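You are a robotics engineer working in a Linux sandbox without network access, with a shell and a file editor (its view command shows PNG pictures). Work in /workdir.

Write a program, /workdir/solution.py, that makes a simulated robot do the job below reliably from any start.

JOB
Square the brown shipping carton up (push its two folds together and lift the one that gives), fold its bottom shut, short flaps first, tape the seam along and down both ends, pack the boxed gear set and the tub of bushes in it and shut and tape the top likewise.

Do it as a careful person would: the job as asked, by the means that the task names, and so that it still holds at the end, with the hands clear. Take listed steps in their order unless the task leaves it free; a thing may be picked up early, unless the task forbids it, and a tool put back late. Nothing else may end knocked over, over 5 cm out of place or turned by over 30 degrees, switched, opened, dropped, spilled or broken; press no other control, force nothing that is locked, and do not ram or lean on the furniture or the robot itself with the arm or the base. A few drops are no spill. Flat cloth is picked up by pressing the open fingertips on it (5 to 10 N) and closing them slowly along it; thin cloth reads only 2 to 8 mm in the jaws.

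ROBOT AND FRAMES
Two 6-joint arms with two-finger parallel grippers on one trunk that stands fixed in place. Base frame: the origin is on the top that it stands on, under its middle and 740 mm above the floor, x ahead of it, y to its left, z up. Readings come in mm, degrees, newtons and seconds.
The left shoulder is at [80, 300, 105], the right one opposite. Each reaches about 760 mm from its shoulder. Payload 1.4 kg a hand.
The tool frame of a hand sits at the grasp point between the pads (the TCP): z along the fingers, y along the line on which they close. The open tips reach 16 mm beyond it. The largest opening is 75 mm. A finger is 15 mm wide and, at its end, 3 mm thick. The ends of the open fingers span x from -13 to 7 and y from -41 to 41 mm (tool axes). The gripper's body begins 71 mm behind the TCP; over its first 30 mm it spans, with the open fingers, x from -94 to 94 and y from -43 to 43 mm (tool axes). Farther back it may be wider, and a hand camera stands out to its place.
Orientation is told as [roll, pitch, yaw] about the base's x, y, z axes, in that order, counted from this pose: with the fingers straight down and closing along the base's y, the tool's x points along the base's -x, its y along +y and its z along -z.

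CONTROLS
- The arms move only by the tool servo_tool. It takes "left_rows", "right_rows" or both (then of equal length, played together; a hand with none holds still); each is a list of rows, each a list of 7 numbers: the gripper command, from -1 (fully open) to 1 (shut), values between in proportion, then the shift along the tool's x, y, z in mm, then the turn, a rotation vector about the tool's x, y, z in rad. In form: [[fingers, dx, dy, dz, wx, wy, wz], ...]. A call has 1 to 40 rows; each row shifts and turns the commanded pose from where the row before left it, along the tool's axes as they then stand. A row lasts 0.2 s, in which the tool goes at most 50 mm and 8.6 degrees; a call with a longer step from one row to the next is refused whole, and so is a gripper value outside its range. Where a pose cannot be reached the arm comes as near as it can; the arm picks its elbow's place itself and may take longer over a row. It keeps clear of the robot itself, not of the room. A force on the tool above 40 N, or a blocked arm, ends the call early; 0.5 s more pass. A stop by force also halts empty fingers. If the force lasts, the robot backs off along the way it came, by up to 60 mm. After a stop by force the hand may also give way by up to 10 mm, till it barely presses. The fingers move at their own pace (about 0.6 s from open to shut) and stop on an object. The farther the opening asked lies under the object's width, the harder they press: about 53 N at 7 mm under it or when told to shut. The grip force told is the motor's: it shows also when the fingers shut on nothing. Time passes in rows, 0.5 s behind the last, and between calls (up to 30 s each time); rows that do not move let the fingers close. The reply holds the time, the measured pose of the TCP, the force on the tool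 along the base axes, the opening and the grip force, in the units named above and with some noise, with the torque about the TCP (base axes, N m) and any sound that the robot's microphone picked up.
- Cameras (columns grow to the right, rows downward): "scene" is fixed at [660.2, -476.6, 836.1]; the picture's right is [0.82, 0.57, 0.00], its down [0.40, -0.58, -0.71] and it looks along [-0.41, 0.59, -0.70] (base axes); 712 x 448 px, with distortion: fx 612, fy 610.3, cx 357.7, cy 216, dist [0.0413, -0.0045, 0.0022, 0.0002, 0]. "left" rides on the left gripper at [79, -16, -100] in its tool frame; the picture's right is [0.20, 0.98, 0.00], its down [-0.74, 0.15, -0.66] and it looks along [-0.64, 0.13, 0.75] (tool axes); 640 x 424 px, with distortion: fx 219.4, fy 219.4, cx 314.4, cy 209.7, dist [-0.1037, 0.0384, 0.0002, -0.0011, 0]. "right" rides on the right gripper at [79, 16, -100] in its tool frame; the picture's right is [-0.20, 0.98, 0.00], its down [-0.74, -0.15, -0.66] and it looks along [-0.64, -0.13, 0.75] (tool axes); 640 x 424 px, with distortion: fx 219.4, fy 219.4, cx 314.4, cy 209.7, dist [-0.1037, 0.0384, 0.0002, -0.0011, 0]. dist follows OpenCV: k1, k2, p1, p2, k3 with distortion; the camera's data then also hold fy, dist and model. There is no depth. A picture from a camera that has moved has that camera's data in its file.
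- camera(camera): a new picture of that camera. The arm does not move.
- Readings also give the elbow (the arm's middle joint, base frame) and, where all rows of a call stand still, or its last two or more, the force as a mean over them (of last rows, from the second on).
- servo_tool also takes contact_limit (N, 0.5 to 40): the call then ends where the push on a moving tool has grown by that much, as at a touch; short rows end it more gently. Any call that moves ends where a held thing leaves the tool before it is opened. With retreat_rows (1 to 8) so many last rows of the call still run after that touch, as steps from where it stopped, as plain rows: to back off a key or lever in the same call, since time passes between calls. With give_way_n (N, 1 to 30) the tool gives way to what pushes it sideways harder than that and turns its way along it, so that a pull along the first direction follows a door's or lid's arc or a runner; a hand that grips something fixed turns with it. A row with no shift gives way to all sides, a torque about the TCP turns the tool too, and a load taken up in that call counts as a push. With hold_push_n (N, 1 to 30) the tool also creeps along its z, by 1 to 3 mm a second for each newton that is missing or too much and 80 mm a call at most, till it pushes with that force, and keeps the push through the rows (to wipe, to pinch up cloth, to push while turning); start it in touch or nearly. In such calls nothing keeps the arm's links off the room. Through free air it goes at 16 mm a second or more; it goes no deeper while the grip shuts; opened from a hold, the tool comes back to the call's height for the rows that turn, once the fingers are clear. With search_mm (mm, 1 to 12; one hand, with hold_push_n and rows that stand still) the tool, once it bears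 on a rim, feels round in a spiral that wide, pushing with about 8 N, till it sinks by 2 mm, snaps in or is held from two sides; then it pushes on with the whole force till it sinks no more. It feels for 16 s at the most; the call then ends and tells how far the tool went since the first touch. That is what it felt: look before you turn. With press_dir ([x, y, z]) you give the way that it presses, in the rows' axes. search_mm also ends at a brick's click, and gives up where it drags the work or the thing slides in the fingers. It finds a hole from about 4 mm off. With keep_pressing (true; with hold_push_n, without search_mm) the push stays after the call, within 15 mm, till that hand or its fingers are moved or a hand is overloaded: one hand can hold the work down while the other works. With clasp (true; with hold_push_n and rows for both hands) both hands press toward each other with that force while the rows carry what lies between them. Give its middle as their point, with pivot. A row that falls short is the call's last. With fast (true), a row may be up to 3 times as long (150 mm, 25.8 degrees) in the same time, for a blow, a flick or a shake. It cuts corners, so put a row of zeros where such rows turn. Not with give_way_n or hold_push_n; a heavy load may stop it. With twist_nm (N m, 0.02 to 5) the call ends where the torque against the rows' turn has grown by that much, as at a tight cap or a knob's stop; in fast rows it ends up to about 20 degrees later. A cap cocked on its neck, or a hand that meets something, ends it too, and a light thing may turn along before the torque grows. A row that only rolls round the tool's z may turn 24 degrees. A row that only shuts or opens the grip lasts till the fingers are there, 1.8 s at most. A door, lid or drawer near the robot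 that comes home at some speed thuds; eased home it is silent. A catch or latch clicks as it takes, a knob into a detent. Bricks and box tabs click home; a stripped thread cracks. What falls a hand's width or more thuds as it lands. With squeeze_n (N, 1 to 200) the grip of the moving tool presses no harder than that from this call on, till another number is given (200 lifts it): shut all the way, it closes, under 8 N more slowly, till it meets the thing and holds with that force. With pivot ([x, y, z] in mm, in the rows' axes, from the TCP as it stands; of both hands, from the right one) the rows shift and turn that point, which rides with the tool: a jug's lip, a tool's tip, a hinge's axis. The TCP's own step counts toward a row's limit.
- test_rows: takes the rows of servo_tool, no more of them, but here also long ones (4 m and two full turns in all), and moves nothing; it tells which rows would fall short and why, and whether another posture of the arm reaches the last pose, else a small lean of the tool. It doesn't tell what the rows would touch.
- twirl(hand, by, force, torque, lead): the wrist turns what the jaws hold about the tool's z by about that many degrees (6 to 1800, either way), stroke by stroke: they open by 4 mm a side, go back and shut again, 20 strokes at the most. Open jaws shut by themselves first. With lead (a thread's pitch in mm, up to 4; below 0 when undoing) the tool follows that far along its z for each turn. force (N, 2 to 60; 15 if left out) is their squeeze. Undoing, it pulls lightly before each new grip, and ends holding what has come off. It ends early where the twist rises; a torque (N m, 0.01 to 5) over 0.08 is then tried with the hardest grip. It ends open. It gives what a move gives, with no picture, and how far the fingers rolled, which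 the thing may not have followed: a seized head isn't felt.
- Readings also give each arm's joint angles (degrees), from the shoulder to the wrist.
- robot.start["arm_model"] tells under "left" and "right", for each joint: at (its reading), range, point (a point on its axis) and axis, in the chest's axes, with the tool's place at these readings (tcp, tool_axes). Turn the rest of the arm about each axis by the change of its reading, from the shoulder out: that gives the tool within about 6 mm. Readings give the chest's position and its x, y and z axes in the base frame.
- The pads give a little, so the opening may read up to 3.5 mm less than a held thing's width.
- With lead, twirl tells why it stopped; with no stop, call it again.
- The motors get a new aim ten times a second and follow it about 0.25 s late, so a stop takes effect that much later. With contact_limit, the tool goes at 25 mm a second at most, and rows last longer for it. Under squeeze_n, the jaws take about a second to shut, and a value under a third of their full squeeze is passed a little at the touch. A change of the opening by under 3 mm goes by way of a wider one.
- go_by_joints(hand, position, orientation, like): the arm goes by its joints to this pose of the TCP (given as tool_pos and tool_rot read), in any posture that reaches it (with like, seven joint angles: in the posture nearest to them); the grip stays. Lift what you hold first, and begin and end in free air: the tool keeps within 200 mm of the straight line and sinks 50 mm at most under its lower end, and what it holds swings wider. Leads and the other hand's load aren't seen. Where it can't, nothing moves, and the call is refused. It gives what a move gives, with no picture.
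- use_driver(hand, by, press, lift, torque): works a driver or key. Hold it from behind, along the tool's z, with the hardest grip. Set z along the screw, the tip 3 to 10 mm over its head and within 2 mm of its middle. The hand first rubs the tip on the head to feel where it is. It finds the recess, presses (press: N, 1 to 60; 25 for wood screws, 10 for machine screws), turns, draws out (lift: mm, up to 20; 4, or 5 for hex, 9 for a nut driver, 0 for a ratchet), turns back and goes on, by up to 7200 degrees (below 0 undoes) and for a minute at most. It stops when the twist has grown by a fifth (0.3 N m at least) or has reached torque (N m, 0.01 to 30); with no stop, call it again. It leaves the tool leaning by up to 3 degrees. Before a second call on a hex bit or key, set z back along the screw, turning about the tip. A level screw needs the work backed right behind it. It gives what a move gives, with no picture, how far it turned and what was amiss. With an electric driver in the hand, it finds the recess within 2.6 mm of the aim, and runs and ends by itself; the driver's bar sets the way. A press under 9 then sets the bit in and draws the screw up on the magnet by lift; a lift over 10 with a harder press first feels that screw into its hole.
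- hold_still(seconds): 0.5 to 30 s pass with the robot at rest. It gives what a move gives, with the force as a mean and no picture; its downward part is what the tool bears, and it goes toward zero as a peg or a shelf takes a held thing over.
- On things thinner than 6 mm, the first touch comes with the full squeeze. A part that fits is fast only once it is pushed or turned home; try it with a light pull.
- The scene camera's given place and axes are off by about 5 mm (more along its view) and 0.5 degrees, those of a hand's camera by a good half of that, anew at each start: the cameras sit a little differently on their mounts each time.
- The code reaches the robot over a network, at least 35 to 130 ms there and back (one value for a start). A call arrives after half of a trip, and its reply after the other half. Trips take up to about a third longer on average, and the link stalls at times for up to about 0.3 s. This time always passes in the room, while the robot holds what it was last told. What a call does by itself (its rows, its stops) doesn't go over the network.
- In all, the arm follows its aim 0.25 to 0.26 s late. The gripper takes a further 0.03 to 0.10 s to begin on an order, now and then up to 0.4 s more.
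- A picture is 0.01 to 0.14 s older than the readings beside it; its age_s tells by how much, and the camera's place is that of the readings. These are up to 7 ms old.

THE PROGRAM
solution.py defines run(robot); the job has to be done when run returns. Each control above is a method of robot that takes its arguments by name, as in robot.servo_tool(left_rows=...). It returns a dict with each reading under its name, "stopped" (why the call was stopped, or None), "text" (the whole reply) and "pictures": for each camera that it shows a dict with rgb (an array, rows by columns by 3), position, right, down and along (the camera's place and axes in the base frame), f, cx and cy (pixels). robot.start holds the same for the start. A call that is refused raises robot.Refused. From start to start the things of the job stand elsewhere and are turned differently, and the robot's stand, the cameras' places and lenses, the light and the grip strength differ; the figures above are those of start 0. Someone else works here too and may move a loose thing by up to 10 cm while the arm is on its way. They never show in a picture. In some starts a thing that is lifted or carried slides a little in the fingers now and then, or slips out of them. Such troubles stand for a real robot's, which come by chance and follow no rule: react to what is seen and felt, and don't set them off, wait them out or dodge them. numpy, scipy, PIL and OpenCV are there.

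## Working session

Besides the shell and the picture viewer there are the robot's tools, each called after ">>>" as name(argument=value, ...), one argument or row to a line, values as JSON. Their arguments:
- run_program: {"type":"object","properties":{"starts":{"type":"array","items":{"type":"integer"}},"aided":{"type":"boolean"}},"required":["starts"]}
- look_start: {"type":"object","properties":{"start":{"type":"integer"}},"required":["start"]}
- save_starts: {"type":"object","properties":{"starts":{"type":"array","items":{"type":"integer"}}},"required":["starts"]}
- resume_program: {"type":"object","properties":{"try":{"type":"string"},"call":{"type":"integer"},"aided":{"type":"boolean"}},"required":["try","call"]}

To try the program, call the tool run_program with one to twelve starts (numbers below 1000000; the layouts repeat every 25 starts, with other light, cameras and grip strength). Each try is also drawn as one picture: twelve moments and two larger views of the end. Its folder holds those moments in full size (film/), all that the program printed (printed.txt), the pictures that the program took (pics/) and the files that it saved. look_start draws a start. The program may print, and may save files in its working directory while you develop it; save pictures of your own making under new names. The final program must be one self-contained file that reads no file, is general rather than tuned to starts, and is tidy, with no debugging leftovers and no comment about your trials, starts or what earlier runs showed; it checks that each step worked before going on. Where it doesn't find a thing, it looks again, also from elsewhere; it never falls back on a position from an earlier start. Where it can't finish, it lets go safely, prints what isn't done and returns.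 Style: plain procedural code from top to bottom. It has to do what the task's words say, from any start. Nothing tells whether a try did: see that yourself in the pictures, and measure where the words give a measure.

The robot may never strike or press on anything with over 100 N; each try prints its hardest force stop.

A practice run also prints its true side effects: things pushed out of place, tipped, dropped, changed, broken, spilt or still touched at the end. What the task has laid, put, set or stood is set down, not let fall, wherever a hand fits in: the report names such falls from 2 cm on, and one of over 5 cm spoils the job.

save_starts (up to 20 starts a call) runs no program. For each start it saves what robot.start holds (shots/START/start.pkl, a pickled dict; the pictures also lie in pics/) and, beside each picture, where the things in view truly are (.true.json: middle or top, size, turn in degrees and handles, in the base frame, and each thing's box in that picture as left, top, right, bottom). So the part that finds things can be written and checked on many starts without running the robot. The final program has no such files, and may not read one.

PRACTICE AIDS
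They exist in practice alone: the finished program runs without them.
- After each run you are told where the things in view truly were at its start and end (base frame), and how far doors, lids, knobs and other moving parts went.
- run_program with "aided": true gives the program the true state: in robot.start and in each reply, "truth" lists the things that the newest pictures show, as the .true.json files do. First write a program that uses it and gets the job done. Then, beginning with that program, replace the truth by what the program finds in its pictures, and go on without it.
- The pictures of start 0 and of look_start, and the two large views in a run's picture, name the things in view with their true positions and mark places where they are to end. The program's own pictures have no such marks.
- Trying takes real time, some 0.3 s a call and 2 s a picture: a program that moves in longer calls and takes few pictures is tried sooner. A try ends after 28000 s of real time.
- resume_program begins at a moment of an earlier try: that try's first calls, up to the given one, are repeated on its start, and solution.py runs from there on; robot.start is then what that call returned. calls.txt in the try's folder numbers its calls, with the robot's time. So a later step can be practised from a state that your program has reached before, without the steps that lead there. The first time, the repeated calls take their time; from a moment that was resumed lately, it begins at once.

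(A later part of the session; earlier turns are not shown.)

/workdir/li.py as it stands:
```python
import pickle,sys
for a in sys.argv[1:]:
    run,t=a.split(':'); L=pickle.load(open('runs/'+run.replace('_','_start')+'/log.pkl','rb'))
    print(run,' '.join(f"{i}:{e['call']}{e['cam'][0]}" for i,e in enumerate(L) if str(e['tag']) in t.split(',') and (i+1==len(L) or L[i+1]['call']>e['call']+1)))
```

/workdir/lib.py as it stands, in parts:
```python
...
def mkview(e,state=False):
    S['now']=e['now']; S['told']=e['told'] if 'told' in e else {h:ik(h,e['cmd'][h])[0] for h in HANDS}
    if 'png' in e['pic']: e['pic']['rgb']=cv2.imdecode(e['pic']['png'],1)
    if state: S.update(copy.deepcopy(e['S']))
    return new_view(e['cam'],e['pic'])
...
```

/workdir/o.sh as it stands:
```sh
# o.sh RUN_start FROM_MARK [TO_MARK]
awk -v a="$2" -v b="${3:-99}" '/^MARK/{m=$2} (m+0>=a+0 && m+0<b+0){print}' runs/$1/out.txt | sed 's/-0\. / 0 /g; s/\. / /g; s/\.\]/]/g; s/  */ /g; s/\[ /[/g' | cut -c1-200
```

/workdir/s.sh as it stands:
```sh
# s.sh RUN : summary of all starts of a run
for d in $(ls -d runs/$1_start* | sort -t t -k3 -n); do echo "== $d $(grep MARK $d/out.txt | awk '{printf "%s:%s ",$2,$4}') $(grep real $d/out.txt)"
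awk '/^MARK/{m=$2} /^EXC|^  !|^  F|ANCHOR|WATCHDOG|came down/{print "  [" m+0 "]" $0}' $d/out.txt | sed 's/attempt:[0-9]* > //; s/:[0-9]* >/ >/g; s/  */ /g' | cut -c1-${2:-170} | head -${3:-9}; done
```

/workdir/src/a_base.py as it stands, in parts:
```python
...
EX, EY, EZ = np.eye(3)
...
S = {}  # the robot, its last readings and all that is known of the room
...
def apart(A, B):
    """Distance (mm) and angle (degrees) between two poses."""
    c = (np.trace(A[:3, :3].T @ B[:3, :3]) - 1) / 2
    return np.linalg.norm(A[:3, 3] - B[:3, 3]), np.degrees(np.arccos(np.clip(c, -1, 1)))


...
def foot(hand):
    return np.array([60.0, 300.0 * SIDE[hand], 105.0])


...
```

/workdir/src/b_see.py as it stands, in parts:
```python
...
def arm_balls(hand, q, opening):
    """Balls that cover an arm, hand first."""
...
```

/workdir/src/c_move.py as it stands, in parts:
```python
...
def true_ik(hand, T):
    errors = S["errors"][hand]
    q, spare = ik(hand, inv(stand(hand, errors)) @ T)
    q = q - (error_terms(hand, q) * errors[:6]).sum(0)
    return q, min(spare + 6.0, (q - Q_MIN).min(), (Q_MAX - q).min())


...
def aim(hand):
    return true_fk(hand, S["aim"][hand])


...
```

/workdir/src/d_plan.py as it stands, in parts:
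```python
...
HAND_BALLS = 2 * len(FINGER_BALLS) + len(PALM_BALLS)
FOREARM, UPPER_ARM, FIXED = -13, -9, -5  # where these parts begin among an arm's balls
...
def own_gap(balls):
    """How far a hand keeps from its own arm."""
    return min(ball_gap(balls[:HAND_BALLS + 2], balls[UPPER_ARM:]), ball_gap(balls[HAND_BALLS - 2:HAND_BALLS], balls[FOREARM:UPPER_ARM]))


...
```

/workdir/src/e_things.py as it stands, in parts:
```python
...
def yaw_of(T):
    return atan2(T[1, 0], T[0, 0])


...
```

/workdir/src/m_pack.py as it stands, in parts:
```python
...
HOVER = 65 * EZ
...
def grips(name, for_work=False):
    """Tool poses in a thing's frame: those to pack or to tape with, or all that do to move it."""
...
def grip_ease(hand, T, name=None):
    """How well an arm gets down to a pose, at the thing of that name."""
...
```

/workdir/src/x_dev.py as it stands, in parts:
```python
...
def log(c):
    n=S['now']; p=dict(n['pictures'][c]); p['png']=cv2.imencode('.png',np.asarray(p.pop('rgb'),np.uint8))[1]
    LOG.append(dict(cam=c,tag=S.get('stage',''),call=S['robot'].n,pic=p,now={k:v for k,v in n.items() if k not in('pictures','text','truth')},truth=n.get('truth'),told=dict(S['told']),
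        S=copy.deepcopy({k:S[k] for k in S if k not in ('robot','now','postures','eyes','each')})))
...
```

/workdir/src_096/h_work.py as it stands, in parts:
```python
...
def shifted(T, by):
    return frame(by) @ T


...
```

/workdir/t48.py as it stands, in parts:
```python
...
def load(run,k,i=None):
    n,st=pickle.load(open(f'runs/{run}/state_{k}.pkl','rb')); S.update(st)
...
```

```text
truly, at the start (base frame, mm): brown shipping carton middle [136.0, -100.0, 2.0], turned -101.0 degrees; boxed gear set middle [175.0, 201.0, 18.0], turned -137.0 degrees; brown shipping carton inside top [95.0, -91.0, 79.0], turned -101.0 degrees; tub of bushes middle [144.0, 93.0, 19.0], turned 86.0 degrees; brown shipping carton back top flap middle [191.0, -264.0, 11.0], turned to 0.0 degrees (shut 90.0, open 0.0); red tape gun middle [224.0, -470.0, 29.0], turned 11.0 degrees; brown shipping carton front top flap middle [221.0, -117.0, 2.0], turned to 0.0 degrees (shut 90.0, open 0.0); brown shipping carton back wall middle [107.0, -247.0, 11.0], turned to 178.0 degrees (shut 90.0, open 0.0); carton leaflet middle [464.0, -108.0, 133.0], turned -100.0 degrees; brown shipping carton left top flap middle [223.0, -86.0, 8.0], turned to 0.0 degrees (shut 90.0, open 0.0); brown shipping carton left wall middle [142.0, -70.0, 8.0], turned to 2.0 degrees (shut 90.0, open 0.0); brown shipping carton back bottom flap middle [22.0, -230.0, 11.0], turned to 0.0 degrees (shut 90.0, open 0.0); brown shipping carton front bottom flap middle [51.0, -83.0, 2.0], turned to 0.0 degrees (shut 90.0, open 0.0); blue motor lead middle [149.0, 520.0, 3.0]; brown shipping carton left bottom flap middle [61.0, -54.0, 8.0], turned to 0.0 degrees (shut 90.0, open 0.0)
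truly, at the end (base frame, mm): brown shipping carton middle [286.0, 36.0, 50.0], turned -136.0 degrees; brown shipping carton left wall middle [312.0, 168.0, 50.0], turned to 92.3 degrees (shut 90.0, open 0.0); brown shipping carton left top flap middle [284.0, 143.0, 94.0], turned to 90.0 degrees (shut 90.0, open 0.0); carton leaflet middle [466.0, -108.0, 133.0], turned -100.0 degrees; brown shipping carton back top flap middle [211.0, 124.0, 98.0], turned to 90.2 degrees (shut 90.0, open 0.0); red tape gun middle [224.0, -467.0, 29.0], turned 10.0 degrees; brown shipping carton back wall middle [184.0, 151.0, 50.0], turned to 87.7 degrees (shut 90.0, open 0.0); brown shipping carton front top flap middle [260.0, 64.0, 98.0], turned to 90.3 degrees (shut 90.0, open 0.0); brown shipping carton right top flap middle [186.0, 45.0, 94.0], turned to 90.0 degrees (shut 90.0, open 0.0); blue motor lead middle [149.0, 520.0, 3.0]; brown shipping carton right wall middle [158.0, 20.0, 50.0], turned to 92.3 degrees (shut 90.0, open 0.0); blue plug middle [25.0, 494.0, 7.0], turned 90.0 degrees
truly, parts that move: brown shipping carton back top flap turns from 90 (shut) to 0 (open) degrees: 0 at the start, -1 to 90.2 on the way, 90.2 at the end; brown shipping carton front top flap turns from 90 (shut) to 0 (open) degrees: 0 at the start, -0.5 to 90.3 on the way, 90.3 at the end; brown shipping carton back wall turns from 90 (shut) to 0 (open) degrees: 178 at the start, 45 to 178 on the way, 87.7 at the end; brown shipping carton left top flap turns from 90 (shut) to 0 (open) degrees: 0 at the start, 0 to 130.6 on the way, 90 at the end; brown shipping carton left wall turns from 90 (shut) to 0 (open) degrees: 2 at the start, 2 to 135 on the way, 92.3 at the end; brown shipping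 carton back bottom flap turns from 90 (shut) to 0 (open) degrees: 0 at the start, -1.5 to 90.3 on the way, 89.8 at the end; brown shipping carton front bottom flap turns from 90 (shut) to 0 (open) degrees: 0 at the start, -1.5 to 90.3 on the way, 90 at the end; brown shipping carton left bottom flap turns from 90 (shut) to 0 (open) degrees: 0 at the start, 0 to 148.9 on the way, 89.7 at the end
Could not pack the tub: the robot stopped short (out of reach)
Could not let go: the tub is not to be seen

start 109: the program ran to its end; ended at 1246 s after 584 calls; force stops 0; side effects: none; picture: runs/099_start109/film.png
truly, at the start (base frame, mm): boxed gear set middle [346.0, -104.0, 18.0], turned 88.0 degrees; tub of bushes middle [132.0, -51.0, 19.0], turned 80.0 degrees; brown shipping carton back bottom flap middle [301.0, 290.0, 11.0], turned to 0.0 degrees (shut 90.0, open 0.0); brown shipping carton right bottom flap middle [297.0, 320.0, 4.0], turned to -0.0 degrees (shut 90.0, open 0.0); blue plug middle [325.0, -444.0, 7.0], turned -90.0 degrees; brown shipping carton back wall middle [215.0, 290.0, 11.0], turned to 178.0 degrees (shut 90.0, open 0.0); brown shipping carton front bottom flap middle [301.0, 140.0, 2.0], turned to 0.0 degrees (shut 90.0, open 0.0); brown shipping carton right wall middle [215.0, 320.0, 4.0], turned to 2.0 degrees (shut 90.0, open 0.0); brown shipping carton left bottom flap middle [297.0, 110.0, 8.0], turned to 0.0 degrees (shut 90.0, open 0.0); blue plug middle [325.0, -496.0, 7.0], turned -90.0 degrees; brown shipping carton left wall middle [215.0, 110.0, 8.0], turned to 2.0 degrees (shut 90.0, open 0.0); brown shipping carton right top flap middle [133.0, 320.0, 4.0], turned to -0.0 degrees (shut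 90.0, open 0.0); brown shipping carton back top flap middle [129.0, 290.0, 11.0], turned to 0.0 degrees (shut 90.0, open 0.0); blue motor lead middle [201.0, -470.0, 3.0]; brown shipping carton front top flap middle [129.0, 140.0, 2.0], turned to 0.0 degrees (shut 90.0, open 0.0); brown shipping carton left top flap middle [133.0, 110.0, 8.0], turned to 0.0 degrees (shut 90.0, open 0.0)
truly, at the end (base frame, mm): brown shipping carton middle [200.0, 144.0, 50.0], turned 39.0 degrees; brown shipping carton right top flap middle [305.0, 128.0, 94.0], turned to 89.8 degrees (shut 90.0, open 0.0); brown shipping carton right wall middle [334.0, 153.0, 50.0], turned to 87.6 degrees (shut 90.0, open 0.0); blue plug middle [325.0, -444.0, 7.0], turned -90.0 degrees; brown shipping carton front top flap middle [224.0, 114.0, 98.0], turned to 89.6 degrees (shut 90.0, open 0.0); blue plug middle [325.0, -496.0, 7.0], turned -90.0 degrees; brown shipping carton back top flap middle [277.0, 58.0, 98.0], turned to 90.1 degrees (shut 90.0, open 0.0); blue motor lead middle [201.0, -470.0, 3.0]; brown shipping carton back wall middle [301.0, 28.0, 50.0], turned to 92.4 degrees (shut 90.0, open 0.0); red tape gun middle [180.0, 541.0, 29.0], turned -168.0 degrees
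truly, parts that move: brown shipping carton back bottom flap turns from 90 (shut) to 0 (open) degrees: 0 at the start, -1.5 to 90.4 on the way, 90 at the end; brown shipping carton right bottom flap turns from 90 (shut) to 0 (open) degrees: -0 at the start, -0 to 148.6 on the way, 89.7 at the end; brown shipping carton back wall turns from 90 (shut) to 0 (open) degrees: 178 at the start, 45 to 178 on the way, 92.4 at the end; brown shipping carton front bottom flap turns from 90 (shut) to 0 (open) degrees: 0 at the start, -1.5 to 90.4 on the way, 90 at the end; brown shipping carton right wall turns from 90 (shut) to 0 (open) degrees: 2 at the start, 2 to 135 on the way, 87.6 at the end; brown shipping carton left bottom flap turns from 90 (shut) to 0 (open) degrees: 0 at the start, 0 to 152.9 on the way, 89.7 at the end; brown shipping carton left wall turns from 90 (shut) to 0 (open) degrees: 2 at the start, 2 to 135 on the way, 87.6 at the end; brown shipping carton right top flap turns from 90 (shut) to 0 (open) degrees: -0 at the start, -0.5 to 129.3 on the way, 89.8 at the end

start 113: the program ran to its end; ended at 1235 s after 599 calls; force stops 0; side effects: none; picture: runs/099_start113/film.png
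truly, at the start (base frame, mm): boxed gear set middle [325.0, -148.0, 18.0], turned 94.0 degrees; brown shipping carton inside top [257.0, 140.0, 79.0], turned 90.0 degrees; brown shipping carton back bottom flap middle [301.0, 290.0, 11.0], turned to 0.0 degrees (shut 90.0, open 0.0); brown shipping carton right bottom flap middle [297.0, 320.0, 4.0], turned to -0.0 degrees (shut 90.0, open 0.0); blue plug middle [325.0, -444.0, 7.0], turned -90.0 degrees; brown shipping carton back wall middle [215.0, 290.0, 11.0], turned to 178.0 degrees (shut 90.0, open 0.0); brown shipping carton front bottom flap middle [301.0, 140.0, 2.0], turned to 0.0 degrees (shut 90.0, open 0.0); brown shipping carton right wall middle [215.0, 320.0, 4.0], turned to 2.0 degrees (shut 90.0, open 0.0); brown shipping carton left bottom flap middle [297.0, 110.0, 8.0], turned to 0.0 degrees (shut 90.0, open 0.0); blue plug middle [325.0, -496.0, 7.0], turned -90.0 degrees; brown shipping carton left wall middle [215.0, 110.0, 8.0], turned to 2.0 degrees (shut 90.0, open 0.0); brown shipping carton back top flap middle [129.0, 290.0, 11.0], turned to 0.0 degrees (shut 90.0, open 0.0); brown shipping carton right top flap middle [133.0, 320.0, 4.0], turned to -0.0 degrees (shut 90.0, open 0.0); blue motor lead middle [201.0, -470.0, 3.0]; brown shipping carton front top flap middle [129.0, 140.0, 2.0], turned to 0.0 degrees (shut 90.0, open 0.0); brown shipping carton left top flap middle [133.0, 110.0, 8.0], turned to 0.0 degrees (shut 90.0, open 0.0)
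truly, at the end (base frame, mm): brown shipping carton middle [202.0, 147.0, 50.0], turned 40.0 degrees; brown shipping carton right top flap middle [308.0, 133.0, 94.0], turned to 90.0 degrees (shut 90.0, open 0.0); brown shipping carton right wall middle [336.0, 158.0, 50.0], turned to 87.5 degrees (shut 90.0, open 0.0); blue plug middle [325.0, -444.0, 7.0], turned -90.0 degrees; brown shipping carton front top flap middle [227.0, 118.0, 98.0], turned to 90.1 degrees (shut 90.0, open 0.0); brown shipping carton back top flap middle [281.0, 62.0, 98.0], turned to 90.3 degrees (shut 90.0, open 0.0); blue plug middle [325.0, -496.0, 7.0], turned -90.0 degrees; blue motor lead middle [201.0, -470.0, 3.0]; brown shipping carton back wall middle [306.0, 33.0, 50.0], turned to 92.5 degrees (shut 90.0, open 0.0); red tape gun middle [173.0, 554.0, 29.0], turned -169.0 degrees
truly, parts that move: brown shipping carton back bottom flap turns from 90 (shut) to 0 (open) degrees: 0 at the start, -1.5 to 90.3 on the way, 90 at the end; brown shipping carton right bottom flap turns from 90 (shut) to 0 (open) degrees: -0 at the start, -0 to 149.2 on the way, 89.7 at the end; brown shipping carton back wall turns from 90 (shut) to 0 (open) degrees: 178 at the start, 45 to 178 on the way, 92.5 at the end; brown shipping carton front bottom flap turns from 90 (shut) to 0 (open) degrees: 0 at the start, -1.5 to 90.4 on the way, 90 at the end; brown shipping carton right wall turns from 90 (shut) to 0 (open) degrees: 2 at the start, 2 to 135 on the way, 87.5 at the end; brown shipping carton left bottom flap turns from 90 (shut) to 0 (open) degrees: 0 at the start, 0 to 153.4 on the way, 89.7 at the end; brown shipping carton left wall turns from 90 (shut) to 0 (open) degrees: 2 at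 the start, 2 to 135 on the way, 87.5 at the end; brown shipping carton back top flap turns from 90 (shut) to 0 (open) degrees: 0 at the start, -4.4 to 90.3 on the way, 90.3 at the end

start 124: the program ran to its end; ended at 1389 s after 675 calls; force stops 0; side effects: none; picture: runs/099_start124/film.png
truly, at the start (base frame, mm): boxed gear set middle [116.0, 143.0, 18.0], turned -33.0 degrees; brown shipping carton inside top [100.0, -115.0, 79.0], turned -104.0 degrees; tub of bushes middle [226.0, 135.0, 19.0], turned 21.0 degrees; brown shipping carton back top flap middle [187.0, -292.0, 11.0], turned to 0.0 degrees (shut 90.0, open 0.0); brown shipping carton front top flap middle [224.0, -147.0, 2.0], turned to 0.0 degrees (shut 90.0, open 0.0); brown shipping carton left top flap middle [228.0, -117.0, 8.0], turned to 0.0 degrees (shut 90.0, open 0.0); brown shipping carton back wall middle [103.0, -270.0, 11.0], turned to 178.0 degrees (shut 90.0, open 0.0); red tape gun middle [180.0, -513.0, 29.0], turned 28.0 degrees; carton leaflet middle [482.0, -78.0, 133.0], turned -102.0 degrees; brown shipping carton left wall middle [148.0, -96.0, 8.0], turned to 2.0 degrees (shut 90.0, open 0.0); brown shipping carton back bottom flap middle [20.0, -249.0, 11.0], turned to 0.0 degrees (shut 90.0, open 0.0); brown shipping carton front bottom flap middle [57.0, -104.0, 2.0], turned to 0.0 degrees (shut 90.0, open 0.0); brown shipping carton left bottom flap middle [68.0, -76.0, 8.0], turned to 0.0 degrees (shut 90.0, open 0.0); blue motor lead middle [149.0, 520.0, 3.0]; blue plug middle [25.0, 494.0, 7.0], turned 90.0 degrees
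truly, at the end (base frame, mm): brown shipping carton middle [301.0, 40.0, 50.0], turned -136.0 degrees; brown shipping carton left top flap middle [298.0, 147.0, 94.0], turned to 90.0 degrees (shut 90.0, open 0.0); brown shipping carton left wall middle [326.0, 172.0, 50.0], turned to 92.3 degrees (shut 90.0, open 0.0); brown shipping carton back top flap middle [225.0, 127.0, 98.0], turned to 90.2 degrees (shut 90.0, open 0.0); brown shipping carton back wall middle [198.0, 155.0, 50.0], turned to 87.7 degrees (shut 90.0, open 0.0); brown shipping carton front top flap middle [275.0, 68.0, 98.0], turned to 90.3 degrees (shut 90.0, open 0.0); carton leaflet middle [482.0, -78.0, 133.0], turned -102.0 degrees; red tape gun middle [181.0, -516.0, 29.0], turned 27.0 degrees; brown shipping carton right top flap middle [202.0, 49.0, 94.0], turned to 90.0 degrees (shut 90.0, open 0.0); blue motor lead middle [149.0, 520.0, 3.0]; brown shipping carton right wall middle [173.0, 23.0, 50.0], turned to 92.3 degrees (shut 90.0, open 0.0); blue plug middle [25.0, 494.0, 7.0], turned 90.0 degrees
truly, parts that move: brown shipping carton back top flap turns from 90 (shut) to 0 (open) degrees: 0 at the start, 0 to 90.2 on the way, 90.2 at the end; brown shipping carton front top flap turns from 90 (shut) to 0 (open) degrees: 0 at the start, -0.3 to 90.3 on the way, 90.3 at the end; brown shipping carton left top flap turns from 90 (shut) to 0 (open) degrees: 0 at the start, 0 to 127.6 on the way, 90 at the end; brown shipping carton back wall turns from 90 (shut) to 0 (open) degrees: 178 at the start, 45 to 178 on the way, 87.7 at the end; brown shipping carton left wall turns from 90 (shut) to 0 (open) degrees: 2 at the start, 2 to 135 on the way, 92.3 at the end; brown shipping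 carton back bottom flap turns from 90 (shut) to 0 (open) degrees: 0 at the start, -1.5 to 90.4 on the way, 90 at the end; brown shipping carton front bottom flap turns from 90 (shut) to 0 (open) degrees: 0 at the start, -1.5 to 90.4 on the way, 90 at the end; brown shipping carton left bottom flap turns from 90 (shut) to 0 (open) degrees: 0 at the start, 0 to 150.2 on the way, 89.7 at the end

start 127: the program ran to its end; ended at 195 s after 129 calls; force stops 0; side effects: none; picture: runs/099_start127/film.png
truly, at the start (base frame, mm): brown shipping carton middle [170.0, 108.0, 2.0], turned 93.0 degrees; boxed gear set middle [257.0, -143.0, 18.0], turned -126.0 degrees; brown shipping carton inside top [212.0, 110.0, 79.0], turned 93.0 degrees; tub of bushes middle [145.0, -113.0, 19.0], turned 88.0 degrees; brown shipping carton back bottom flap middle [250.0, 262.0, 11.0], turned to 0.0 degrees (shut 90.0, open 0.0); blue plug middle [325.0, -444.0, 7.0], turned -90.0 degrees; blue plug middle [325.0, -496.0, 7.0], turned -90.0 degrees; brown shipping carton front bottom flap middle [257.0, 112.0, 2.0], turned to 0.0 degrees (shut 90.0, open 0.0); brown shipping carton back wall middle [163.0, 258.0, 11.0], turned to 178.0 degrees (shut 90.0, open 0.0); brown shipping carton left bottom flap middle [254.0, 82.0, 8.0], turned to 0.0 degrees (shut 90.0, open 0.0); blue motor lead middle [201.0, -470.0, 3.0]; brown shipping carton left wall middle [172.0, 78.0, 8.0], turned to 2.0 degrees (shut 90.0, open 0.0); brown shipping carton back top flap middle [77.0, 254.0, 11.0], turned to 0.0 degrees (shut 90.0, open 0.0); red tape gun middle [129.0, 528.0, 29.0], turned -159.0 degrees; brown shipping carton front top flap middle [84.0, 104.0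, 2.0], turned to 0.0 degrees (shut 90.0, open 0.0); brown shipping carton left top flap middle [89.0, 74.0, 8.0], turned to 0.0 degrees (shut 90.0, open 0.0)
truly, at the end (base frame, mm): brown shipping carton middle [170.0, 108.0, 2.0], turned 93.0 degrees; boxed gear set middle [210.0, -179.0, 18.0], turned -125.0 degrees; brown shipping carton inside top [212.0, 110.0, 79.0], turned 93.0 degrees; tub of bushes middle [145.0, -113.0, 19.0], turned 88.0 degrees; brown shipping carton back bottom flap middle [250.0, 262.0, 11.0], turned to 0.0 degrees (shut 90.0, open 0.0); brown shipping carton back wall middle [163.0, 258.0, 11.0], turned to 178.0 degrees (shut 90.0, open 0.0); brown shipping carton left wall middle [172.0, 78.0, 8.0], turned to 2.0 degrees (shut 90.0, open 0.0); brown shipping carton left bottom flap middle [254.0, 82.0, 8.0], turned to 0.0 degrees (shut 90.0, open 0.0); brown shipping carton left top flap middle [89.0, 74.0, 8.0], turned to 0.0 degrees (shut 90.0, open 0.0); red tape gun middle [129.0, 528.0, 29.0], turned -159.0 degrees; brown shipping carton front bottom flap middle [257.0, 112.0, 2.0], turned to 0.0 degrees (shut 90.0, open 0.0); brown shipping carton front top flap middle [84.0, 104.0, 2.0], turned to 0.0 degrees (shut 90.0, open 0.0); brown shipping carton back top flap middle [77.0, 254.0, 11.0], turned to 0.0 degrees (shut 90.0, open 0.0); carton leaflet middle [-172.0, 161.0, 133.0], turned 90.0 degrees
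truly, parts that move: brown shipping carton back bottom flap turns from 90 (shut) to 0 (open) degrees: 0 at the start, 0 to 0 on the way, 0 at the end; brown shipping carton front bottom flap turns from 90 (shut) to 0 (open) degrees: 0 at the start, 0 to 0 on the way, 0 at the end; brown shipping carton back wall turns from 90 (shut) to 0 (open) degrees: 178 at the start, 178 to 178 on the way, 178 at the end; brown shipping carton left bottom flap turns from 90 (shut) to 0 (open) degrees: 0 at the start, 0 to 0 on the way, 0 at the end; brown shipping carton left wall turns from 90 (shut) to 0 (open) degrees: 2 at the start, 2 to 2 on the way, 2 at the end; brown shipping carton back top flap turns from 90 (shut) to 0 (open) degrees: 0 at the start, 0 to 0 on the way, 0 at the end; brown shipping carton front top flap turns from 90 (shut) to 0 (open) degrees: 0 at the start, 0 to 0 on the way, 0 at the end; brown shipping carton left top flap turns from 90 (shut) to 0 (open) degrees: 0 at the start, 0 to 0 on the way, 0 at the end
Could not clear the table's middle: the robot stopped short (out of reach)
Could not clear the table's middle: the robot stopped short (out of reach)
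Could not clear the table's middle: the robot stopped short (out of reach)
Could not clear the table's middle: the robot stopped short (out of reach)
Could not clear the table's middle: the robot stopped short (out of reach)

start 128: the program ran to its end; ended at 1204 s after 582 calls; force stops 0; side effects: none; picture: runs/099_start128/film.png
truly, at the start (base frame, mm): boxed gear set middle [272.0, -36.0, 18.0], turned -97.0 degrees; brown shipping carton inside top [257.0, 140.0, 79.0], turned 90.0 degrees; tub of bushes middle [354.0, -42.0, 19.0], turned 71.0 degrees; brown shipping carton back bottom flap middle [301.0, 290.0, 11.0], turned to 0.0 degrees (shut 90.0, open 0.0); brown shipping carton right bottom flap middle [297.0, 320.0, 4.0], turned to -0.0 degrees (shut 90.0, open 0.0); blue plug middle [325.0, -444.0, 7.0], turned -90.0 degrees; brown shipping carton back wall middle [215.0, 290.0, 11.0], turned to 178.0 degrees (shut 90.0, open 0.0); brown shipping carton front bottom flap middle [301.0, 140.0, 2.0], turned to 0.0 degrees (shut 90.0, open 0.0); brown shipping carton right wall middle [215.0, 320.0, 4.0], turned to 2.0 degrees (shut 90.0, open 0.0); brown shipping carton left bottom flap middle [297.0, 110.0, 8.0], turned to 0.0 degrees (shut 90.0, open 0.0); blue plug middle [325.0, -496.0, 7.0], turned -90.0 degrees; brown shipping carton left wall middle [215.0, 110.0, 8.0], turned to 2.0 degrees (shut 90.0, open 0.0); brown shipping carton right top flap middle [133.0, 320.0, 4.0], turned to -0.0 degrees (shut 90.0, open 0.0); brown shipping carton back top flap middle [129.0, 290.0, 11.0], turned to 0.0 degrees (shut 90.0, open 0.0); blue motor lead middle [201.0, -470.0, 3.0]; brown shipping carton front top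 flap middle [129.0, 140.0, 2.0], turned to 0.0 degrees (shut 90.0, open 0.0)
truly, at the end (base frame, mm): brown shipping carton middle [201.0, 151.0, 50.0], turned 40.0 degrees; brown shipping carton right top flap middle [307.0, 137.0, 94.0], turned to 89.8 degrees (shut 90.0, open 0.0); brown shipping carton right wall middle [335.0, 163.0, 50.0], turned to 87.4 degrees (shut 90.0, open 0.0); blue plug middle [325.0, -444.0, 7.0], turned -90.0 degrees; brown shipping carton front top flap middle [226.0, 122.0, 98.0], turned to 90.1 degrees (shut 90.0, open 0.0); brown shipping carton back top flap middle [281.0, 67.0, 98.0], turned to 90.1 degrees (shut 90.0, open 0.0); blue plug middle [325.0, -496.0, 7.0], turned -90.0 degrees; blue motor lead middle [201.0, -470.0, 3.0]; brown shipping carton back wall middle [305.0, 38.0, 50.0], turned to 92.6 degrees (shut 90.0, open 0.0); red tape gun middle [178.0, 545.0, 29.0], turned -171.0 degrees
truly, parts that move: brown shipping carton back bottom flap turns from 90 (shut) to 0 (open) degrees: 0 at the start, -1.5 to 90.4 on the way, 90 at the end; brown shipping carton right bottom flap turns from 90 (shut) to 0 (open) degrees: -0 at the start, -0 to 149.5 on the way, 89.7 at the end; brown shipping carton back wall turns from 90 (shut) to 0 (open) degrees: 178 at the start, 45 to 178 on the way, 92.6 at the end; brown shipping carton front bottom flap turns from 90 (shut) to 0 (open) degrees: 0 at the start, -1.5 to 90.4 on the way, 90 at the end; brown shipping carton right wall turns from 90 (shut) to 0 (open) degrees: 2 at the start, 2 to 135 on the way, 87.4 at the end; brown shipping carton left bottom flap turns from 90 (shut) to 0 (open) degrees: 0 at the start, 0 to 152.7 on the way, 89.7 at the end;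 brown shipping carton left wall turns from 90 (shut) to 0 (open) degrees: 2 at the start, 2 to 135 on the way, 87.4 at the end; brown shipping carton right top flap turns from 90 (shut) to 0 (open) degrees: -0 at the start, -0.2 to 130.6 on the way, 89.8 at the end

start 133: the program ran to its end; ended at 1220 s after 566 calls; force stops 0; side effects: none; picture: runs/099_start133/film.png
truly, at the start (base frame, mm): boxed gear set middle [278.0, -111.0, 18.0], turned -143.0 degrees; brown shipping carton inside top [257.0, 90.0, 79.0], turned 90.0 degrees; tub of bushes middle [169.0, -119.0, 19.0], turned 123.0 degrees; brown shipping carton right bottom flap middle [297.0, 270.0, 4.0], turned to -0.0 degrees (shut 90.0, open 0.0); brown shipping carton back bottom flap middle [301.0, 240.0, 11.0], turned to 0.0 degrees (shut 90.0, open 0.0); brown shipping carton right wall middle [215.0, 270.0, 4.0], turned to 2.0 degrees (shut 90.0, open 0.0); brown shipping carton back wall middle [215.0, 240.0, 11.0], turned to 178.0 degrees (shut 90.0, open 0.0); blue plug middle [325.0, -494.0, 7.0], turned -90.0 degrees; brown shipping carton front bottom flap middle [301.0, 90.0, 2.0], turned to 0.0 degrees (shut 90.0, open 0.0); brown shipping carton left bottom flap middle [297.0, 60.0, 8.0], turned to 0.0 degrees (shut 90.0, open 0.0); blue plug middle [325.0, -546.0, 7.0], turned -90.0 degrees; brown shipping carton right top flap middle [133.0, 270.0, 4.0], turned to -0.0 degrees (shut 90.0, open 0.0); brown shipping carton back top flap middle [129.0, 240.0, 11.0], turned to 0.0 degrees (shut 90.0, open 0.0); red tape gun middle [186.0, 491.0, 29.0], turned -170.0 degrees; brown shipping carton left wall middle [215.0, 60.0, 8.0], turned to 2.0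 degrees (shut 90.0, open 0.0); blue motor lead middle [201.0, -520.0, 3.0]
truly, at the end (base frame, mm): brown shipping carton middle [202.0, 149.0, 50.0], turned 44.0 degrees; brown shipping carton right top flap middle [302.0, 141.0, 94.0], turned to 90.0 degrees (shut 90.0, open 0.0); brown shipping carton right wall middle [330.0, 167.0, 50.0], turned to 92.2 degrees (shut 90.0, open 0.0); brown shipping carton front top flap middle [229.0, 122.0, 98.0], turned to 90.2 degrees (shut 90.0, open 0.0); brown shipping carton back top flap middle [279.0, 63.0, 98.0], turned to 90.3 degrees (shut 90.0, open 0.0); blue plug middle [325.0, -494.0, 7.0], turned -90.0 degrees; brown shipping carton back wall middle [305.0, 35.0, 50.0], turned to 87.8 degrees (shut 90.0, open 0.0); blue plug middle [325.0, -546.0, 7.0], turned -90.0 degrees; red tape gun middle [185.0, 495.0, 29.0], turned -169.0 degrees; blue motor lead middle [201.0, -520.0, 3.0]; brown shipping carton left wall middle [177.0, 17.0, 50.0], turned to 92.2 degrees (shut 90.0, open 0.0)
truly, parts that move: brown shipping carton right bottom flap turns from 90 (shut) to 0 (open) degrees: -0 at the start, -0 to 148.1 on the way, 89.7 at the end; brown shipping carton back bottom flap turns from 90 (shut) to 0 (open) degrees: 0 at the start, -1.5 to 90.3 on the way, 90 at the end; brown shipping carton right wall turns from 90 (shut) to 0 (open) degrees: 2 at the start, 2 to 135 on the way, 92.2 at the end; brown shipping carton back wall turns from 90 (shut) to 0 (open) degrees: 178 at the start, 45 to 178 on the way, 87.8 at the end; brown shipping carton front bottom flap turns from 90 (shut) to 0 (open) degrees: 0 at the start, -1.5 to 90.3 on the way, 90 at the end; brown shipping carton left bottom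 flap turns from 90 (shut) to 0 (open) degrees: 0 at the start, 0 to 152.6 on the way, 89.7 at the end; brown shipping carton right top flap turns from 90 (shut) to 0 (open) degrees: -0 at the start, -0.8 to 128.8 on the way, 90 at the end; brown shipping carton back top flap turns from 90 (shut) to 0 (open) degrees: 0 at the start, -1.9 to 90.3 on the way, 90.3 at the end

start 135: the program ran to its end; ended at 1193 s after 572 calls; force stops 0; side effects: none; picture: runs/099_start135/film.png
truly, at the start (base frame, mm): boxed gear set middle [175.0, -82.0, 18.0], turned -66.0 degrees; brown shipping carton inside top [249.0, 111.0, 79.0], turned 89.0 degrees; brown shipping carton back bottom flap middle [297.0, 260.0, 11.0], turned to 0.0 degrees (shut 90.0, open 0.0); brown shipping carton right bottom flap middle [294.0, 290.0, 4.0], turned to -0.0 degrees (shut 90.0, open 0.0); blue plug middle [325.0, -444.0, 7.0], turned -90.0 degrees; brown shipping carton back wall middle [211.0, 262.0, 11.0], turned to 178.0 degrees (shut 90.0, open 0.0); brown shipping carton right wall middle [212.0, 292.0, 4.0], turned to 2.0 degrees (shut 90.0, open 0.0); brown shipping carton front bottom flap middle [294.0, 110.0, 2.0], turned to 0.0 degrees (shut 90.0, open 0.0); blue plug middle [325.0, -496.0, 7.0], turned -90.0 degrees; brown shipping carton left bottom flap middle [289.0, 80.0, 8.0], turned to 0.0 degrees (shut 90.0, open 0.0); brown shipping carton right top flap middle [130.0, 294.0, 4.0], turned to -0.0 degrees (shut 90.0, open 0.0); blue motor lead middle [201.0, -470.0, 3.0]; brown shipping carton back top flap middle [125.0, 264.0, 11.0], turned to 0.0 degrees (shut 90.0, open 0.0); brown shipping carton left wall middle [206.0, 82.0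, 8.0], turned to 2.0 degrees (shut 90.0, open 0.0); red tape gun middle [186.0, 541.0, 29.0], turned -170.0 degrees; brown shipping carton front top flap middle [121.0, 114.0, 2.0], turned to 0.0 degrees (shut 90.0, open 0.0)
truly, at the end (base frame, mm): brown shipping carton middle [197.0, 148.0, 50.0], turned 40.0 degrees; brown shipping carton right top flap middle [302.0, 134.0, 94.0], turned to 89.9 degrees (shut 90.0, open 0.0); brown shipping carton right wall middle [331.0, 159.0, 50.0], turned to 87.8 degrees (shut 90.0, open 0.0); blue plug middle [325.0, -444.0, 7.0], turned -90.0 degrees; brown shipping carton front top flap middle [222.0, 119.0, 98.0], turned to 89.9 degrees (shut 90.0, open 0.0); brown shipping carton back top flap middle [275.0, 63.0, 98.0], turned to 90.2 degrees (shut 90.0, open 0.0); blue plug middle [325.0, -496.0, 7.0], turned -90.0 degrees; blue motor lead middle [201.0, -470.0, 3.0]; brown shipping carton back wall middle [300.0, 33.0, 50.0], turned to 92.2 degrees (shut 90.0, open 0.0); red tape gun middle [189.0, 547.0, 29.0], turned -169.0 degrees
truly, parts that move: brown shipping carton back bottom flap turns from 90 (shut) to 0 (open) degrees: 0 at the start, -1.5 to 90.4 on the way, 90 at the end; brown shipping carton right bottom flap turns from 90 (shut) to 0 (open) degrees: -0 at the start, -0 to 148.9 on the way, 89.7 at the end; brown shipping carton back wall turns from 90 (shut) to 0 (open) degrees: 178 at the start, 45 to 178 on the way, 92.2 at the end; brown shipping carton right wall turns from 90 (shut) to 0 (open) degrees: 2 at the start, 2 to 135 on the way, 87.8 at the end; brown shipping carton front bottom flap turns from 90 (shut) to 0 (open) degrees: 0 at the start, -1.5 to 90.4 on the way, 90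 at the end; brown shipping carton left bottom flap turns from 90 (shut) to 0 (open) degrees: 0 at the start, 0 to 152.4 on the way, 89.7 at the end; brown shipping carton right top flap turns from 90 (shut) to 0 (open) degrees: -0 at the start, -0 to 129.2 on the way, 89.9 at the end; brown shipping carton back top flap turns from 90 (shut) to 0 (open) degrees: 0 at the start, -1.4 to 90.3 on the way, 90.2 at the end

start 139: the program ran to its end; ended at 1131 s after 558 calls; force stops 0; side effects: none; picture: runs/099_start139/film.png
truly, at the start (base frame, mm): boxed gear set middle [292.0, -169.0, 18.0], turned 140.0 degrees; brown shipping carton inside top [207.0, 90.0, 79.0], turned 90.0 degrees; brown shipping carton back bottom flap middle [251.0, 240.0, 11.0], turned to 0.0 degrees (shut 90.0, open 0.0); brown shipping carton right bottom flap middle [247.0, 270.0, 4.0], turned to -0.0 degrees (shut 90.0, open 0.0); brown shipping carton right wall middle [165.0, 270.0, 4.0], turned to 2.0 degrees (shut 90.0, open 0.0); brown shipping carton back wall middle [165.0, 240.0, 11.0], turned to 178.0 degrees (shut 90.0, open 0.0); blue plug middle [275.0, -494.0, 7.0], turned -90.0 degrees; brown shipping carton front bottom flap middle [251.0, 90.0, 2.0], turned to 0.0 degrees (shut 90.0, open 0.0); brown shipping carton left bottom flap middle [247.0, 60.0, 8.0], turned to 0.0 degrees (shut 90.0, open 0.0); blue plug middle [275.0, -546.0, 7.0], turned -90.0 degrees; brown shipping carton right top flap middle [83.0, 270.0, 4.0], turned to -0.0 degrees (shut 90.0, open 0.0); brown shipping carton back top flap middle [79.0, 240.0, 11.0], turned to 0.0 degrees (shut 90.0, open 0.0); brown shipping carton left wall middle [165.0, 60.0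, 8.0], turned to 2.0 degrees (shut 90.0, open 0.0); red tape gun middle [136.0, 491.0, 29.0], turned -170.0 degrees; blue motor lead middle [151.0, -520.0, 3.0]; brown shipping carton front top flap middle [79.0, 90.0, 2.0], turned to 0.0 degrees (shut 90.0, open 0.0)
truly, at the end (base frame, mm): brown shipping carton middle [199.0, 151.0, 50.0], turned 43.0 degrees; brown shipping carton right top flap middle [299.0, 142.0, 94.0], turned to 90.0 degrees (shut 90.0, open 0.0); brown shipping carton right wall middle [327.0, 167.0, 50.0], turned to 91.6 degrees (shut 90.0, open 0.0); brown shipping carton front top flap middle [225.0, 124.0, 98.0], turned to 90.3 degrees (shut 90.0, open 0.0); brown shipping carton back top flap middle [275.0, 64.0, 98.0], turned to 90.3 degrees (shut 90.0, open 0.0); blue plug middle [275.0, -494.0, 7.0], turned -90.0 degrees; brown shipping carton back wall middle [301.0, 37.0, 50.0], turned to 88.4 degrees (shut 90.0, open 0.0); blue plug middle [275.0, -546.0, 7.0], turned -90.0 degrees; red tape gun middle [130.0, 494.0, 29.0], turned -169.0 degrees; blue motor lead middle [151.0, -520.0, 3.0]
truly, parts that move: brown shipping carton back bottom flap turns from 90 (shut) to 0 (open) degrees: 0 at the start, -1.5 to 90.4 on the way, 90 at the end; brown shipping carton right bottom flap turns from 90 (shut) to 0 (open) degrees: -0 at the start, -0 to 150.3 on the way, 89.7 at the end; brown shipping carton right wall turns from 90 (shut) to 0 (open) degrees: 2 at the start, 2 to 135 on the way, 91.6 at the end; brown shipping carton back wall turns from 90 (shut) to 0 (open) degrees: 178 at the start, 45 to 178 on the way, 88.4 at the end; brown shipping carton front bottom flap turns from 90 (shut) to 0 (open) degrees: 0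 at the start, -1.5 to 90.4 on the way, 90 at the end; brown shipping carton left bottom flap turns from 90 (shut) to 0 (open) degrees: 0 at the start, 0 to 153.7 on the way, 89.7 at the end; brown shipping carton right top flap turns from 90 (shut) to 0 (open) degrees: -0 at the start, -0 to 129.5 on the way, 90 at the end; brown shipping carton back top flap turns from 90 (shut) to 0 (open) degrees: 0 at the start, -2 to 90.3 on the way, 90.3 at the end
```

```bash
cd /workdir; sh s.sh 099 2>&1 | cut -c1-260; grep -h holder runs/099_*/out.txt | sort | uniq -c; sh o.sh 099_start127 1 | head -40
```

```text
== runs/099_start104 1:53 2:83 3:164 4:224 5:350 6:412 7:443 8:477 9:526 10:647  real 1344 cpu 95 MB 294
== runs/099_start106 1:52 2:79 3:160 4:220 5:373 6:446 7:479 8:535 9:583 10:718  real 1492 cpu 125 MB 301
 [7] ! 505 ["left hand out of reach, approached as far as the arm can: row 1 (row 1: the arm can't take that pose from this posture; short by 0.0 mm and 3.0 degrees)"]
 [7]EXC Trouble('the robot stopped short (out of reach)') pack > lower_in > jaws > send:371
 [7]ANCHOR left [ 0.2 2.3 -1.5 2.2 -0.6 0. ]
 [7]EXC Trouble('the tub is not to be seen') let_go > seek:1211
== runs/099_start107 1:52 2:93 3:175 4:252 5:418 6:480 7:510 8:547 9:633 10:760  real 1539 cpu 87 MB 285
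 [4]EXC Trouble('the tape does not lie along the seam and down both ends') tape:2558
 [8] ! 590 ['stopped in row 1 (left hand): the arm was blocked; the commanded pose is now the measured one']
 [8]EXC Trouble('the robot stopped short (stopped in row 1 (left hand): the arm was blocked; the commanded pose is now the measured one)') fold_top > fold_shut > fold_lon
 [8]ANCHOR left [-1.3 0.1 -2. -7.3 0.9 -2.3]
 [8]ANCHOR right [-4.6 -4. -1.7 -2. 12.9 -0.7]
 [9]EXC Trouble('injected') tape > tape_seam > tape_near_end > roll:2815
 [9]ANCHOR left [-0.7 -0.1 -2.3 -2.3 5.2 7. ]
== runs/099_start109 1:52 2:86 3:166 4:238 5:315 6:365 7:397 8:427 9:478 10:581  real 1119 cpu 69 MB 300
== runs/099_start111 1:54 2:96 3:179 4:241 5:332 6:399 7:434 8:472 9:545 10:696  real 1288 cpu 81 MB 285
 [8]ANCHOR left [ 3.3 -1. 0.6 -2.5 -2.8 4.3]
 [9]EXC Trouble('injected') tape > tape_seam > tape_near_end > roll:2815
 [9]ANCHOR left [-0.4 0.6 -2.3 -3.1 5.1 7.6]
== runs/099_start113 1:54 2:86 3:170 4:241 5:317 6:367 7:404 8:436 9:488 10:596  real 1097 cpu 70 MB 301
== runs/099_start124 1:53 2:85 3:164 4:223 5:353 6:412 7:441 8:479 9:529 10:672  real 1324 cpu 100 MB 284
 [4]ANCHOR right [ 0.3 1.9 -4.6 1.9 1.4 -0.4]
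== runs/099_start127 1:52  real 250 cpu 30 MB 277
 [1] ! 64 ["right hand out of reach, approached as far as the arm can: row 5 (row 5: the arm would meet the robot's body; short by 7.0 mm and 0.0 degrees)"]
 [1]EXC Trouble('the robot stopped short (out of reach)') clear_table > hand_to > pick > straight > through > through > follow > send:371
 [1]ANCHOR right [-0.3 0.1 -2.2 2. 0.1 -0.4]
 [1] ! 78 ["right hand out of reach, approached as far as the arm can: row 2 (row 2: the arm would meet the robot's body; short by 3.0 mm and 0.0 degrees)"]
 [1]EXC Trouble('the robot stopped short (out of reach)') clear_table > hand_to > pick > straight > through > through > follow > send:371
 [1]ANCHOR right [ 0.1 -0.1 -0.8 0.7 0.2 -0. ]
 [1] ! 92 ["right hand out of reach, approached as far as the arm can: row 2 (row 2: the arm would meet the robot's body; short by 3.0 mm and 0.0 degrees)"]
 [1]EXC Trouble('the robot stopped short (out of reach)') clear_table > hand_to > pick > straight > through > through > follow > send:371
 [1]ANCHOR right [ 0.2 -0.2 -0.8 0.5 0.2 -0.1]
== runs/099_start128 1:54 2:85 3:168 4:243 5:320 6:371 7:401 8:435 9:489 10:579  real 1075 cpu 68 MB 284
== runs/099_start133 1:52 2:88 3:167 4:227 5:304 6:364 7:396 8:433 9:487 10:563  real 1063 cpu 64 MB 288
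== runs/099_start135 1:52 2:84 3:166 4:239 5:313 6:363 7:394 8:430 9:480 10:569  real 1074 cpu 69 MB 289
== runs/099_start139 1:52 2:85 3:167 4:231 5:310 6:359 7:392 8:423 9:477 10:555  real 1032 cpu 65 MB 286
     13 holder 48 40
      4 holder 49 44
      4 holder 52 48
      4 holder 60 49
MARK 1 call 52 t 88.8
places [250 92] 235
move gear set right [340 -320] 0 24
find gear set [223.2 -176.9] 54 [-2.3 1.5 -1.4] 0.83 0.81
find gear set [222.8 -177.7] 57 [-0.9 0 -1.4] 0.82 0.79
 ! 64 ["right hand out of reach, approached as far as the arm can: row 5 (row 5: the arm would meet the robot's body; short by 7.0 mm and 0.0 degrees)"]
EXC Trouble('the robot stopped short (out of reach)') attempt:2613 > clear_table:2463 > hand_to:2346 > pick:2231 > straight:408 > through:2753 > through:400 > follow:392 > send:371
ANCHOR right [-0.3 0.1 -2.2 2 0.1 -0.4]
 V 0.94 [172 184 7] yaw 94 a 2 [0 0 0 0 0 0 0 0] | err [5 1 0] 1.7 0.0 [0 0 0 0 0 0 0 0]
places [250 92] 235
move gear set right [340 -320] 0 11
find gear set [222 -177.8] 57 [-0.5 0.6 0.5] 0.81 0.8
 ! 78 ["right hand out of reach, approached as far as the arm can: row 2 (row 2: the arm would meet the robot's body; short by 3.0 mm and 0.0 degrees)"]
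EXC Trouble('the robot stopped short (out of reach)') attempt:2613 > clear_table:2463 > hand_to:2346 > pick:2229 > straight:408 > through:2753 > through:400 > follow:392 > send:371
ANCHOR right [0.1 -0.1 -0.8 0.7 0.2 0 ]
 V 0.88 [172 184 7] yaw 94 a 2 [0 0 0 0 0 0 0 0] | err [5 1 0] 1.7 0.0 [0 0 0 0 0 0 0 0]
places [250 92] 235
move gear set right [340 -320] 0 11
find gear set [221.9 -177.8] 57 [0 0.1 -0.1] 0.81 0.81
 ! 92 ["right hand out of reach, approached as far as the arm can: row 2 (row 2: the arm would meet the robot's body; short by 3.0 mm and 0.0 degrees)"]
EXC Trouble('the robot stopped short (out of reach)') attempt:2613 > clear_table:2463 > hand_to:2346 > pick:2229 > straight:408 > through:2753 > through:400 > follow:392 > send:371
ANCHOR right [0.2 -0.2 -0.8 0.5 0.2 -0.1]
 V 0.92 [172 184 7] yaw 94 a 2 [0 0 0 0 0 0 0 0] | err [5 1 0] 1.7 0.0 [0 0 0 0 0 0 0 0]
places [250 92] 235
move gear set right [340 -320] 0 11
find gear set [222.1 -177.9] 57 [-0.1 -0.2 0.2] 0.82 0.8
 ! 106 ["right hand out of reach, approached as far as the arm can: row 3 (row 3: the arm would meet the robot's body; short by 9.0 mm and 0.0 degrees)"]
EXC Trouble('the robot stopped short (out of reach)') attempt:2613 > clear_table:2463 > hand_to:2346 > pick:2229 > straight:408 > through:2753 > through:400 > follow:392 > send:371
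ANCHOR right [0.2 -0.5 -2.4 2 0 0.1]
 V 0.94 [172 184 7] yaw 94 a 2 [0 0 0 0 0 0 0 -0] | err [5 1 0] 1.6 0.0 [0 0 0 0 0 0 0 0]
places [250 92] 235
move gear set right [340 -320] 0 11
find gear set [222.3 -178.1] 57 [0 -0.3 0 ] 0.81 0.8
 ! 120 ["right hand out of reach, approached as far as the arm can: row 3 (row 3: the arm would meet the robot's body; short by 9.0 mm and 0.0 degrees)"]
EXC Trouble('the robot stopped short (out of reach)') attempt:2613 > clear_table:2463 > hand_to:2346 > pick:2229 > straight:408 > through:2753 > through:400 > follow:392 > send:371
ANCHOR right [-0.1 -0.1 -2.4 1.8 0.3 -0.3]
 V 0.96 [172 184 7] yaw 94 a 2 [0 0 0 0 0 0 0 0] | err [5 1 0] 1.6 0.0 [0 0 0 0 0 0 0 0]
real 250 cpu 30 MB 277
```

```bash
cd /workdir; cat > t.py <<'E'
from lib import *
L=pickle.load(open('runs/099_start127/log.pkl','rb'))
def pair(a,b):
    D=np.linalg.norm(a[:,None,:3]-b[None,:,:3],axis=2)-a[:,None,3]-b[None,:,3]; i,j=np.unravel_index(D.argmin(),D.shape); return round(D.min()),int(i),int(j)
for c in (64,78,106):
    e=[e for e in L if e['call']<c][-1]; mkview(e,True); print(c,L.index(e) if 0 else '',e['cam'],e['call'],S['gear set'][:3,3],yaw_of(S['gear set']))
    T=aim('right'); G=grips('gear set'); print('hover',T[:3,3],S['aim']['right'])
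    for g in G:
        P=S['gear set']@g
        if c==78 or apart(P,T)[1]<10:
          q=true_ik('right',P)[0]; B=arm_balls('right',q,75)
          print('  ',round(apart(P,T)[1]),round(grip_ease('right',P,'gear set')),q,pair(B[:HAND_BALLS+2],B[UPPER_ARM:]),B[HAND_BALLS-1], [round(own_gap(arm_balls('right',true_ik('right',shifted(P,u*EZ))[0],75))) for u in (70,55,40,25,10,0)])
print(B[FIXED:],foot('right'),HOVER)
E
python3 t.py; sed -n 1,38p src/m_pack.py; grep -h -A1 "robot's body" runs/*/out.txt | grep EXC | sed 's/:[0-9]*//g' | cut -c50-170 | sort | uniq -c | sort -rn | head; python3 li.py 099_127:1
```

```text
64  scene 60 [ 223.2 -176.9    0. ] 54.09850581957152
hover [ 223.4 -176.6   93. ] [ 34.4 -21.7 129.2  59.8   4.7 -19.4]
   0 4 [ 34.6 -18.5 142.2  43.3   4.6 -19.2] (2, 31, 5) [ 140.2 -270.8  110.6   19. ] [32, 26, 16, 9, 4, 2]
78  scene 77 [ 222.8 -177.7    0. ] 56.67487809216514
hover [ 223.  -177.5   93.1] [ 29.9 -31.9 136.8  52.8  11.3 -24.2]
   22 2 [ 37.5  -8.1 133.9  51.7   1.  -19.8] (24, 31, 5) [ 154.3 -261.2  133.6   19. ] [47, 41, 37, 35, 27, 24]
   180 -99 [ 33.5 -12.6 137.5  67.8  -4.8 155.9] (35, 19, 5) [ 281.5 -115.3  113.1   19. ] [58, 50, 43, 38, 35, 35]
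   0 5 [ 30.2 -29.1 150.5  36.1  11.2 -24. ] (-3, 31, 5) [ 135.2 -284.6   85.    19. ] [13, 4, -3, -6, -5, -3]
   180 -99 [ 39.3   8.  121.   84.9 -10.2 163.5] (71, 7, 7) [296.2 -93.8  76.7  19. ] [69, 70, 72, 70, 70, 71]
   11 4 [ 34.4 -18.6 142.2  43.6   5.5 -21.9] (5, 31, 5) [ 143.5 -275.   110.7   19. ] [34, 27, 18, 11, 6, 5]
   180 -99 [ 36.8  -2.2 129.2  76.1  -8.  159.9] (52, 19, 5) [ 290.1 -102.9   96.2   19. ] [68, 64, 62, 58, 53, 52]
   12 -4 [ 24.  -40.6 159.4  28.6  19.5 -26. ] (7, 31, 5) [ 129.3 -290.1   55.    19. ] [-9, -13, -12, -7, 1, 7]
   180 -99 [ 41.3  19.1 112.4  94.6 -11.8 166.9] (74, 1, 7) [300.5 -87.6  53.6  19. ] [70, 71, 72, 74, 74, 74]
106  scene 105 [ 221.9 -177.8    0. ] 57.082237622832736
hover [ 222.2 -177.5   93.1] [ 30.  -32.  136.9  53.   11.5 -24.5]
   0 5 [ 30.2 -29.3 150.5  36.3  11.4 -24.3] (-3, 31, 5) [ 135.  -285.3   85.1   19. ] [13, 4, -3, -6, -5, -3]
[[  55.  -302.9  151.    38. ]
 [  77.3 -289.9  105.    45. ]
 [  60.  -300.    45.    42. ]
 [  60.  -225.    35.    48. ]
 [  60.  -375.    35.    48. ]] [  60. -300.  105.] [ 0.  0. 65.]


# ---------------------------------------------------------------- picking up and setting down

HOVER = 65 * EZ
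GRIP_WIDTHS = {"gear set": (30, 60), "tub": (30, 60), "gun": (15, 30)}
FLOOR = 2 * CARD


def good_grip(offset, tilt):
    return frame([offset, 0, 28], lean(0, tilt, 180))


def grips(name, for_work=False):
    """Tool poses in a thing's frame: those to pack or to tape with, or all that do to move it."""
    if name == "gun":
        return [GUN_GRIP @ frame(R=ry(-4) @ rz(spin)) for spin in ((0,) if for_work else (0, 180))]
    spins = range(0, 360, 180 if name == "gear set" else 30)
    offset = 23 if for_work and name == "gear set" else 0
    return [frame(R=rz(spin)) @ good_grip(offset, tilt) for tilt in ((38,) if for_work else (8, 30, 19, 42)) for spin in spins]


def thing_balls(name):
    if name == "gun":
        return GUN_BALLS
    reach = GOODS[name][0] / 2 - 27
    return np.array([[x, 0, 24, 33] for x in (-reach, 0, reach)])


def in_hand(hand, name, grip):
    """Note that the hand holds a thing; grip is the tool's pose in the thing's frame."""
    balls = thing_balls(name)
    S["things"].pop(name, None)
    S["holds"][hand], S["grip"] = name, grip
    S["held"][hand] = np.column_stack([at(inv(grip), balls[:, :3]), balls[:, 3]])
    if name == "gun":
        S["load"][hand], S["tip"][hand] = (GUN_WEIGHT, at(inv(grip), GUN_MIDDLE)), at(inv(grip), ROLLER)

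      5 h)') attempt > clear_table > hand_to > pick > straight > through > through > follow > send
      4 h)') attempt > fold_bottom > fold_shut > true_up > clasp > travel > follow > send
      3 h)') attempt > square > drag_flat > straight > through > through > follow > send
      3 h)') attempt > pack > pick > straight > through > through > follow > send
      2 h)') trial > steps > square > square_up > straight > through > through > follow > send
      1 h)') run > trial > fold_shut > bring_carton > carry > clasp > travel > follow > send
      1 h)') attempt > clear_table > hand_to > put > travel > follow > send
099_127 27:57s 29:60s 32:73r 34:77s 37:87r 39:91s 42:101r 44:105s 47:115r 49:119s 52:129r
```

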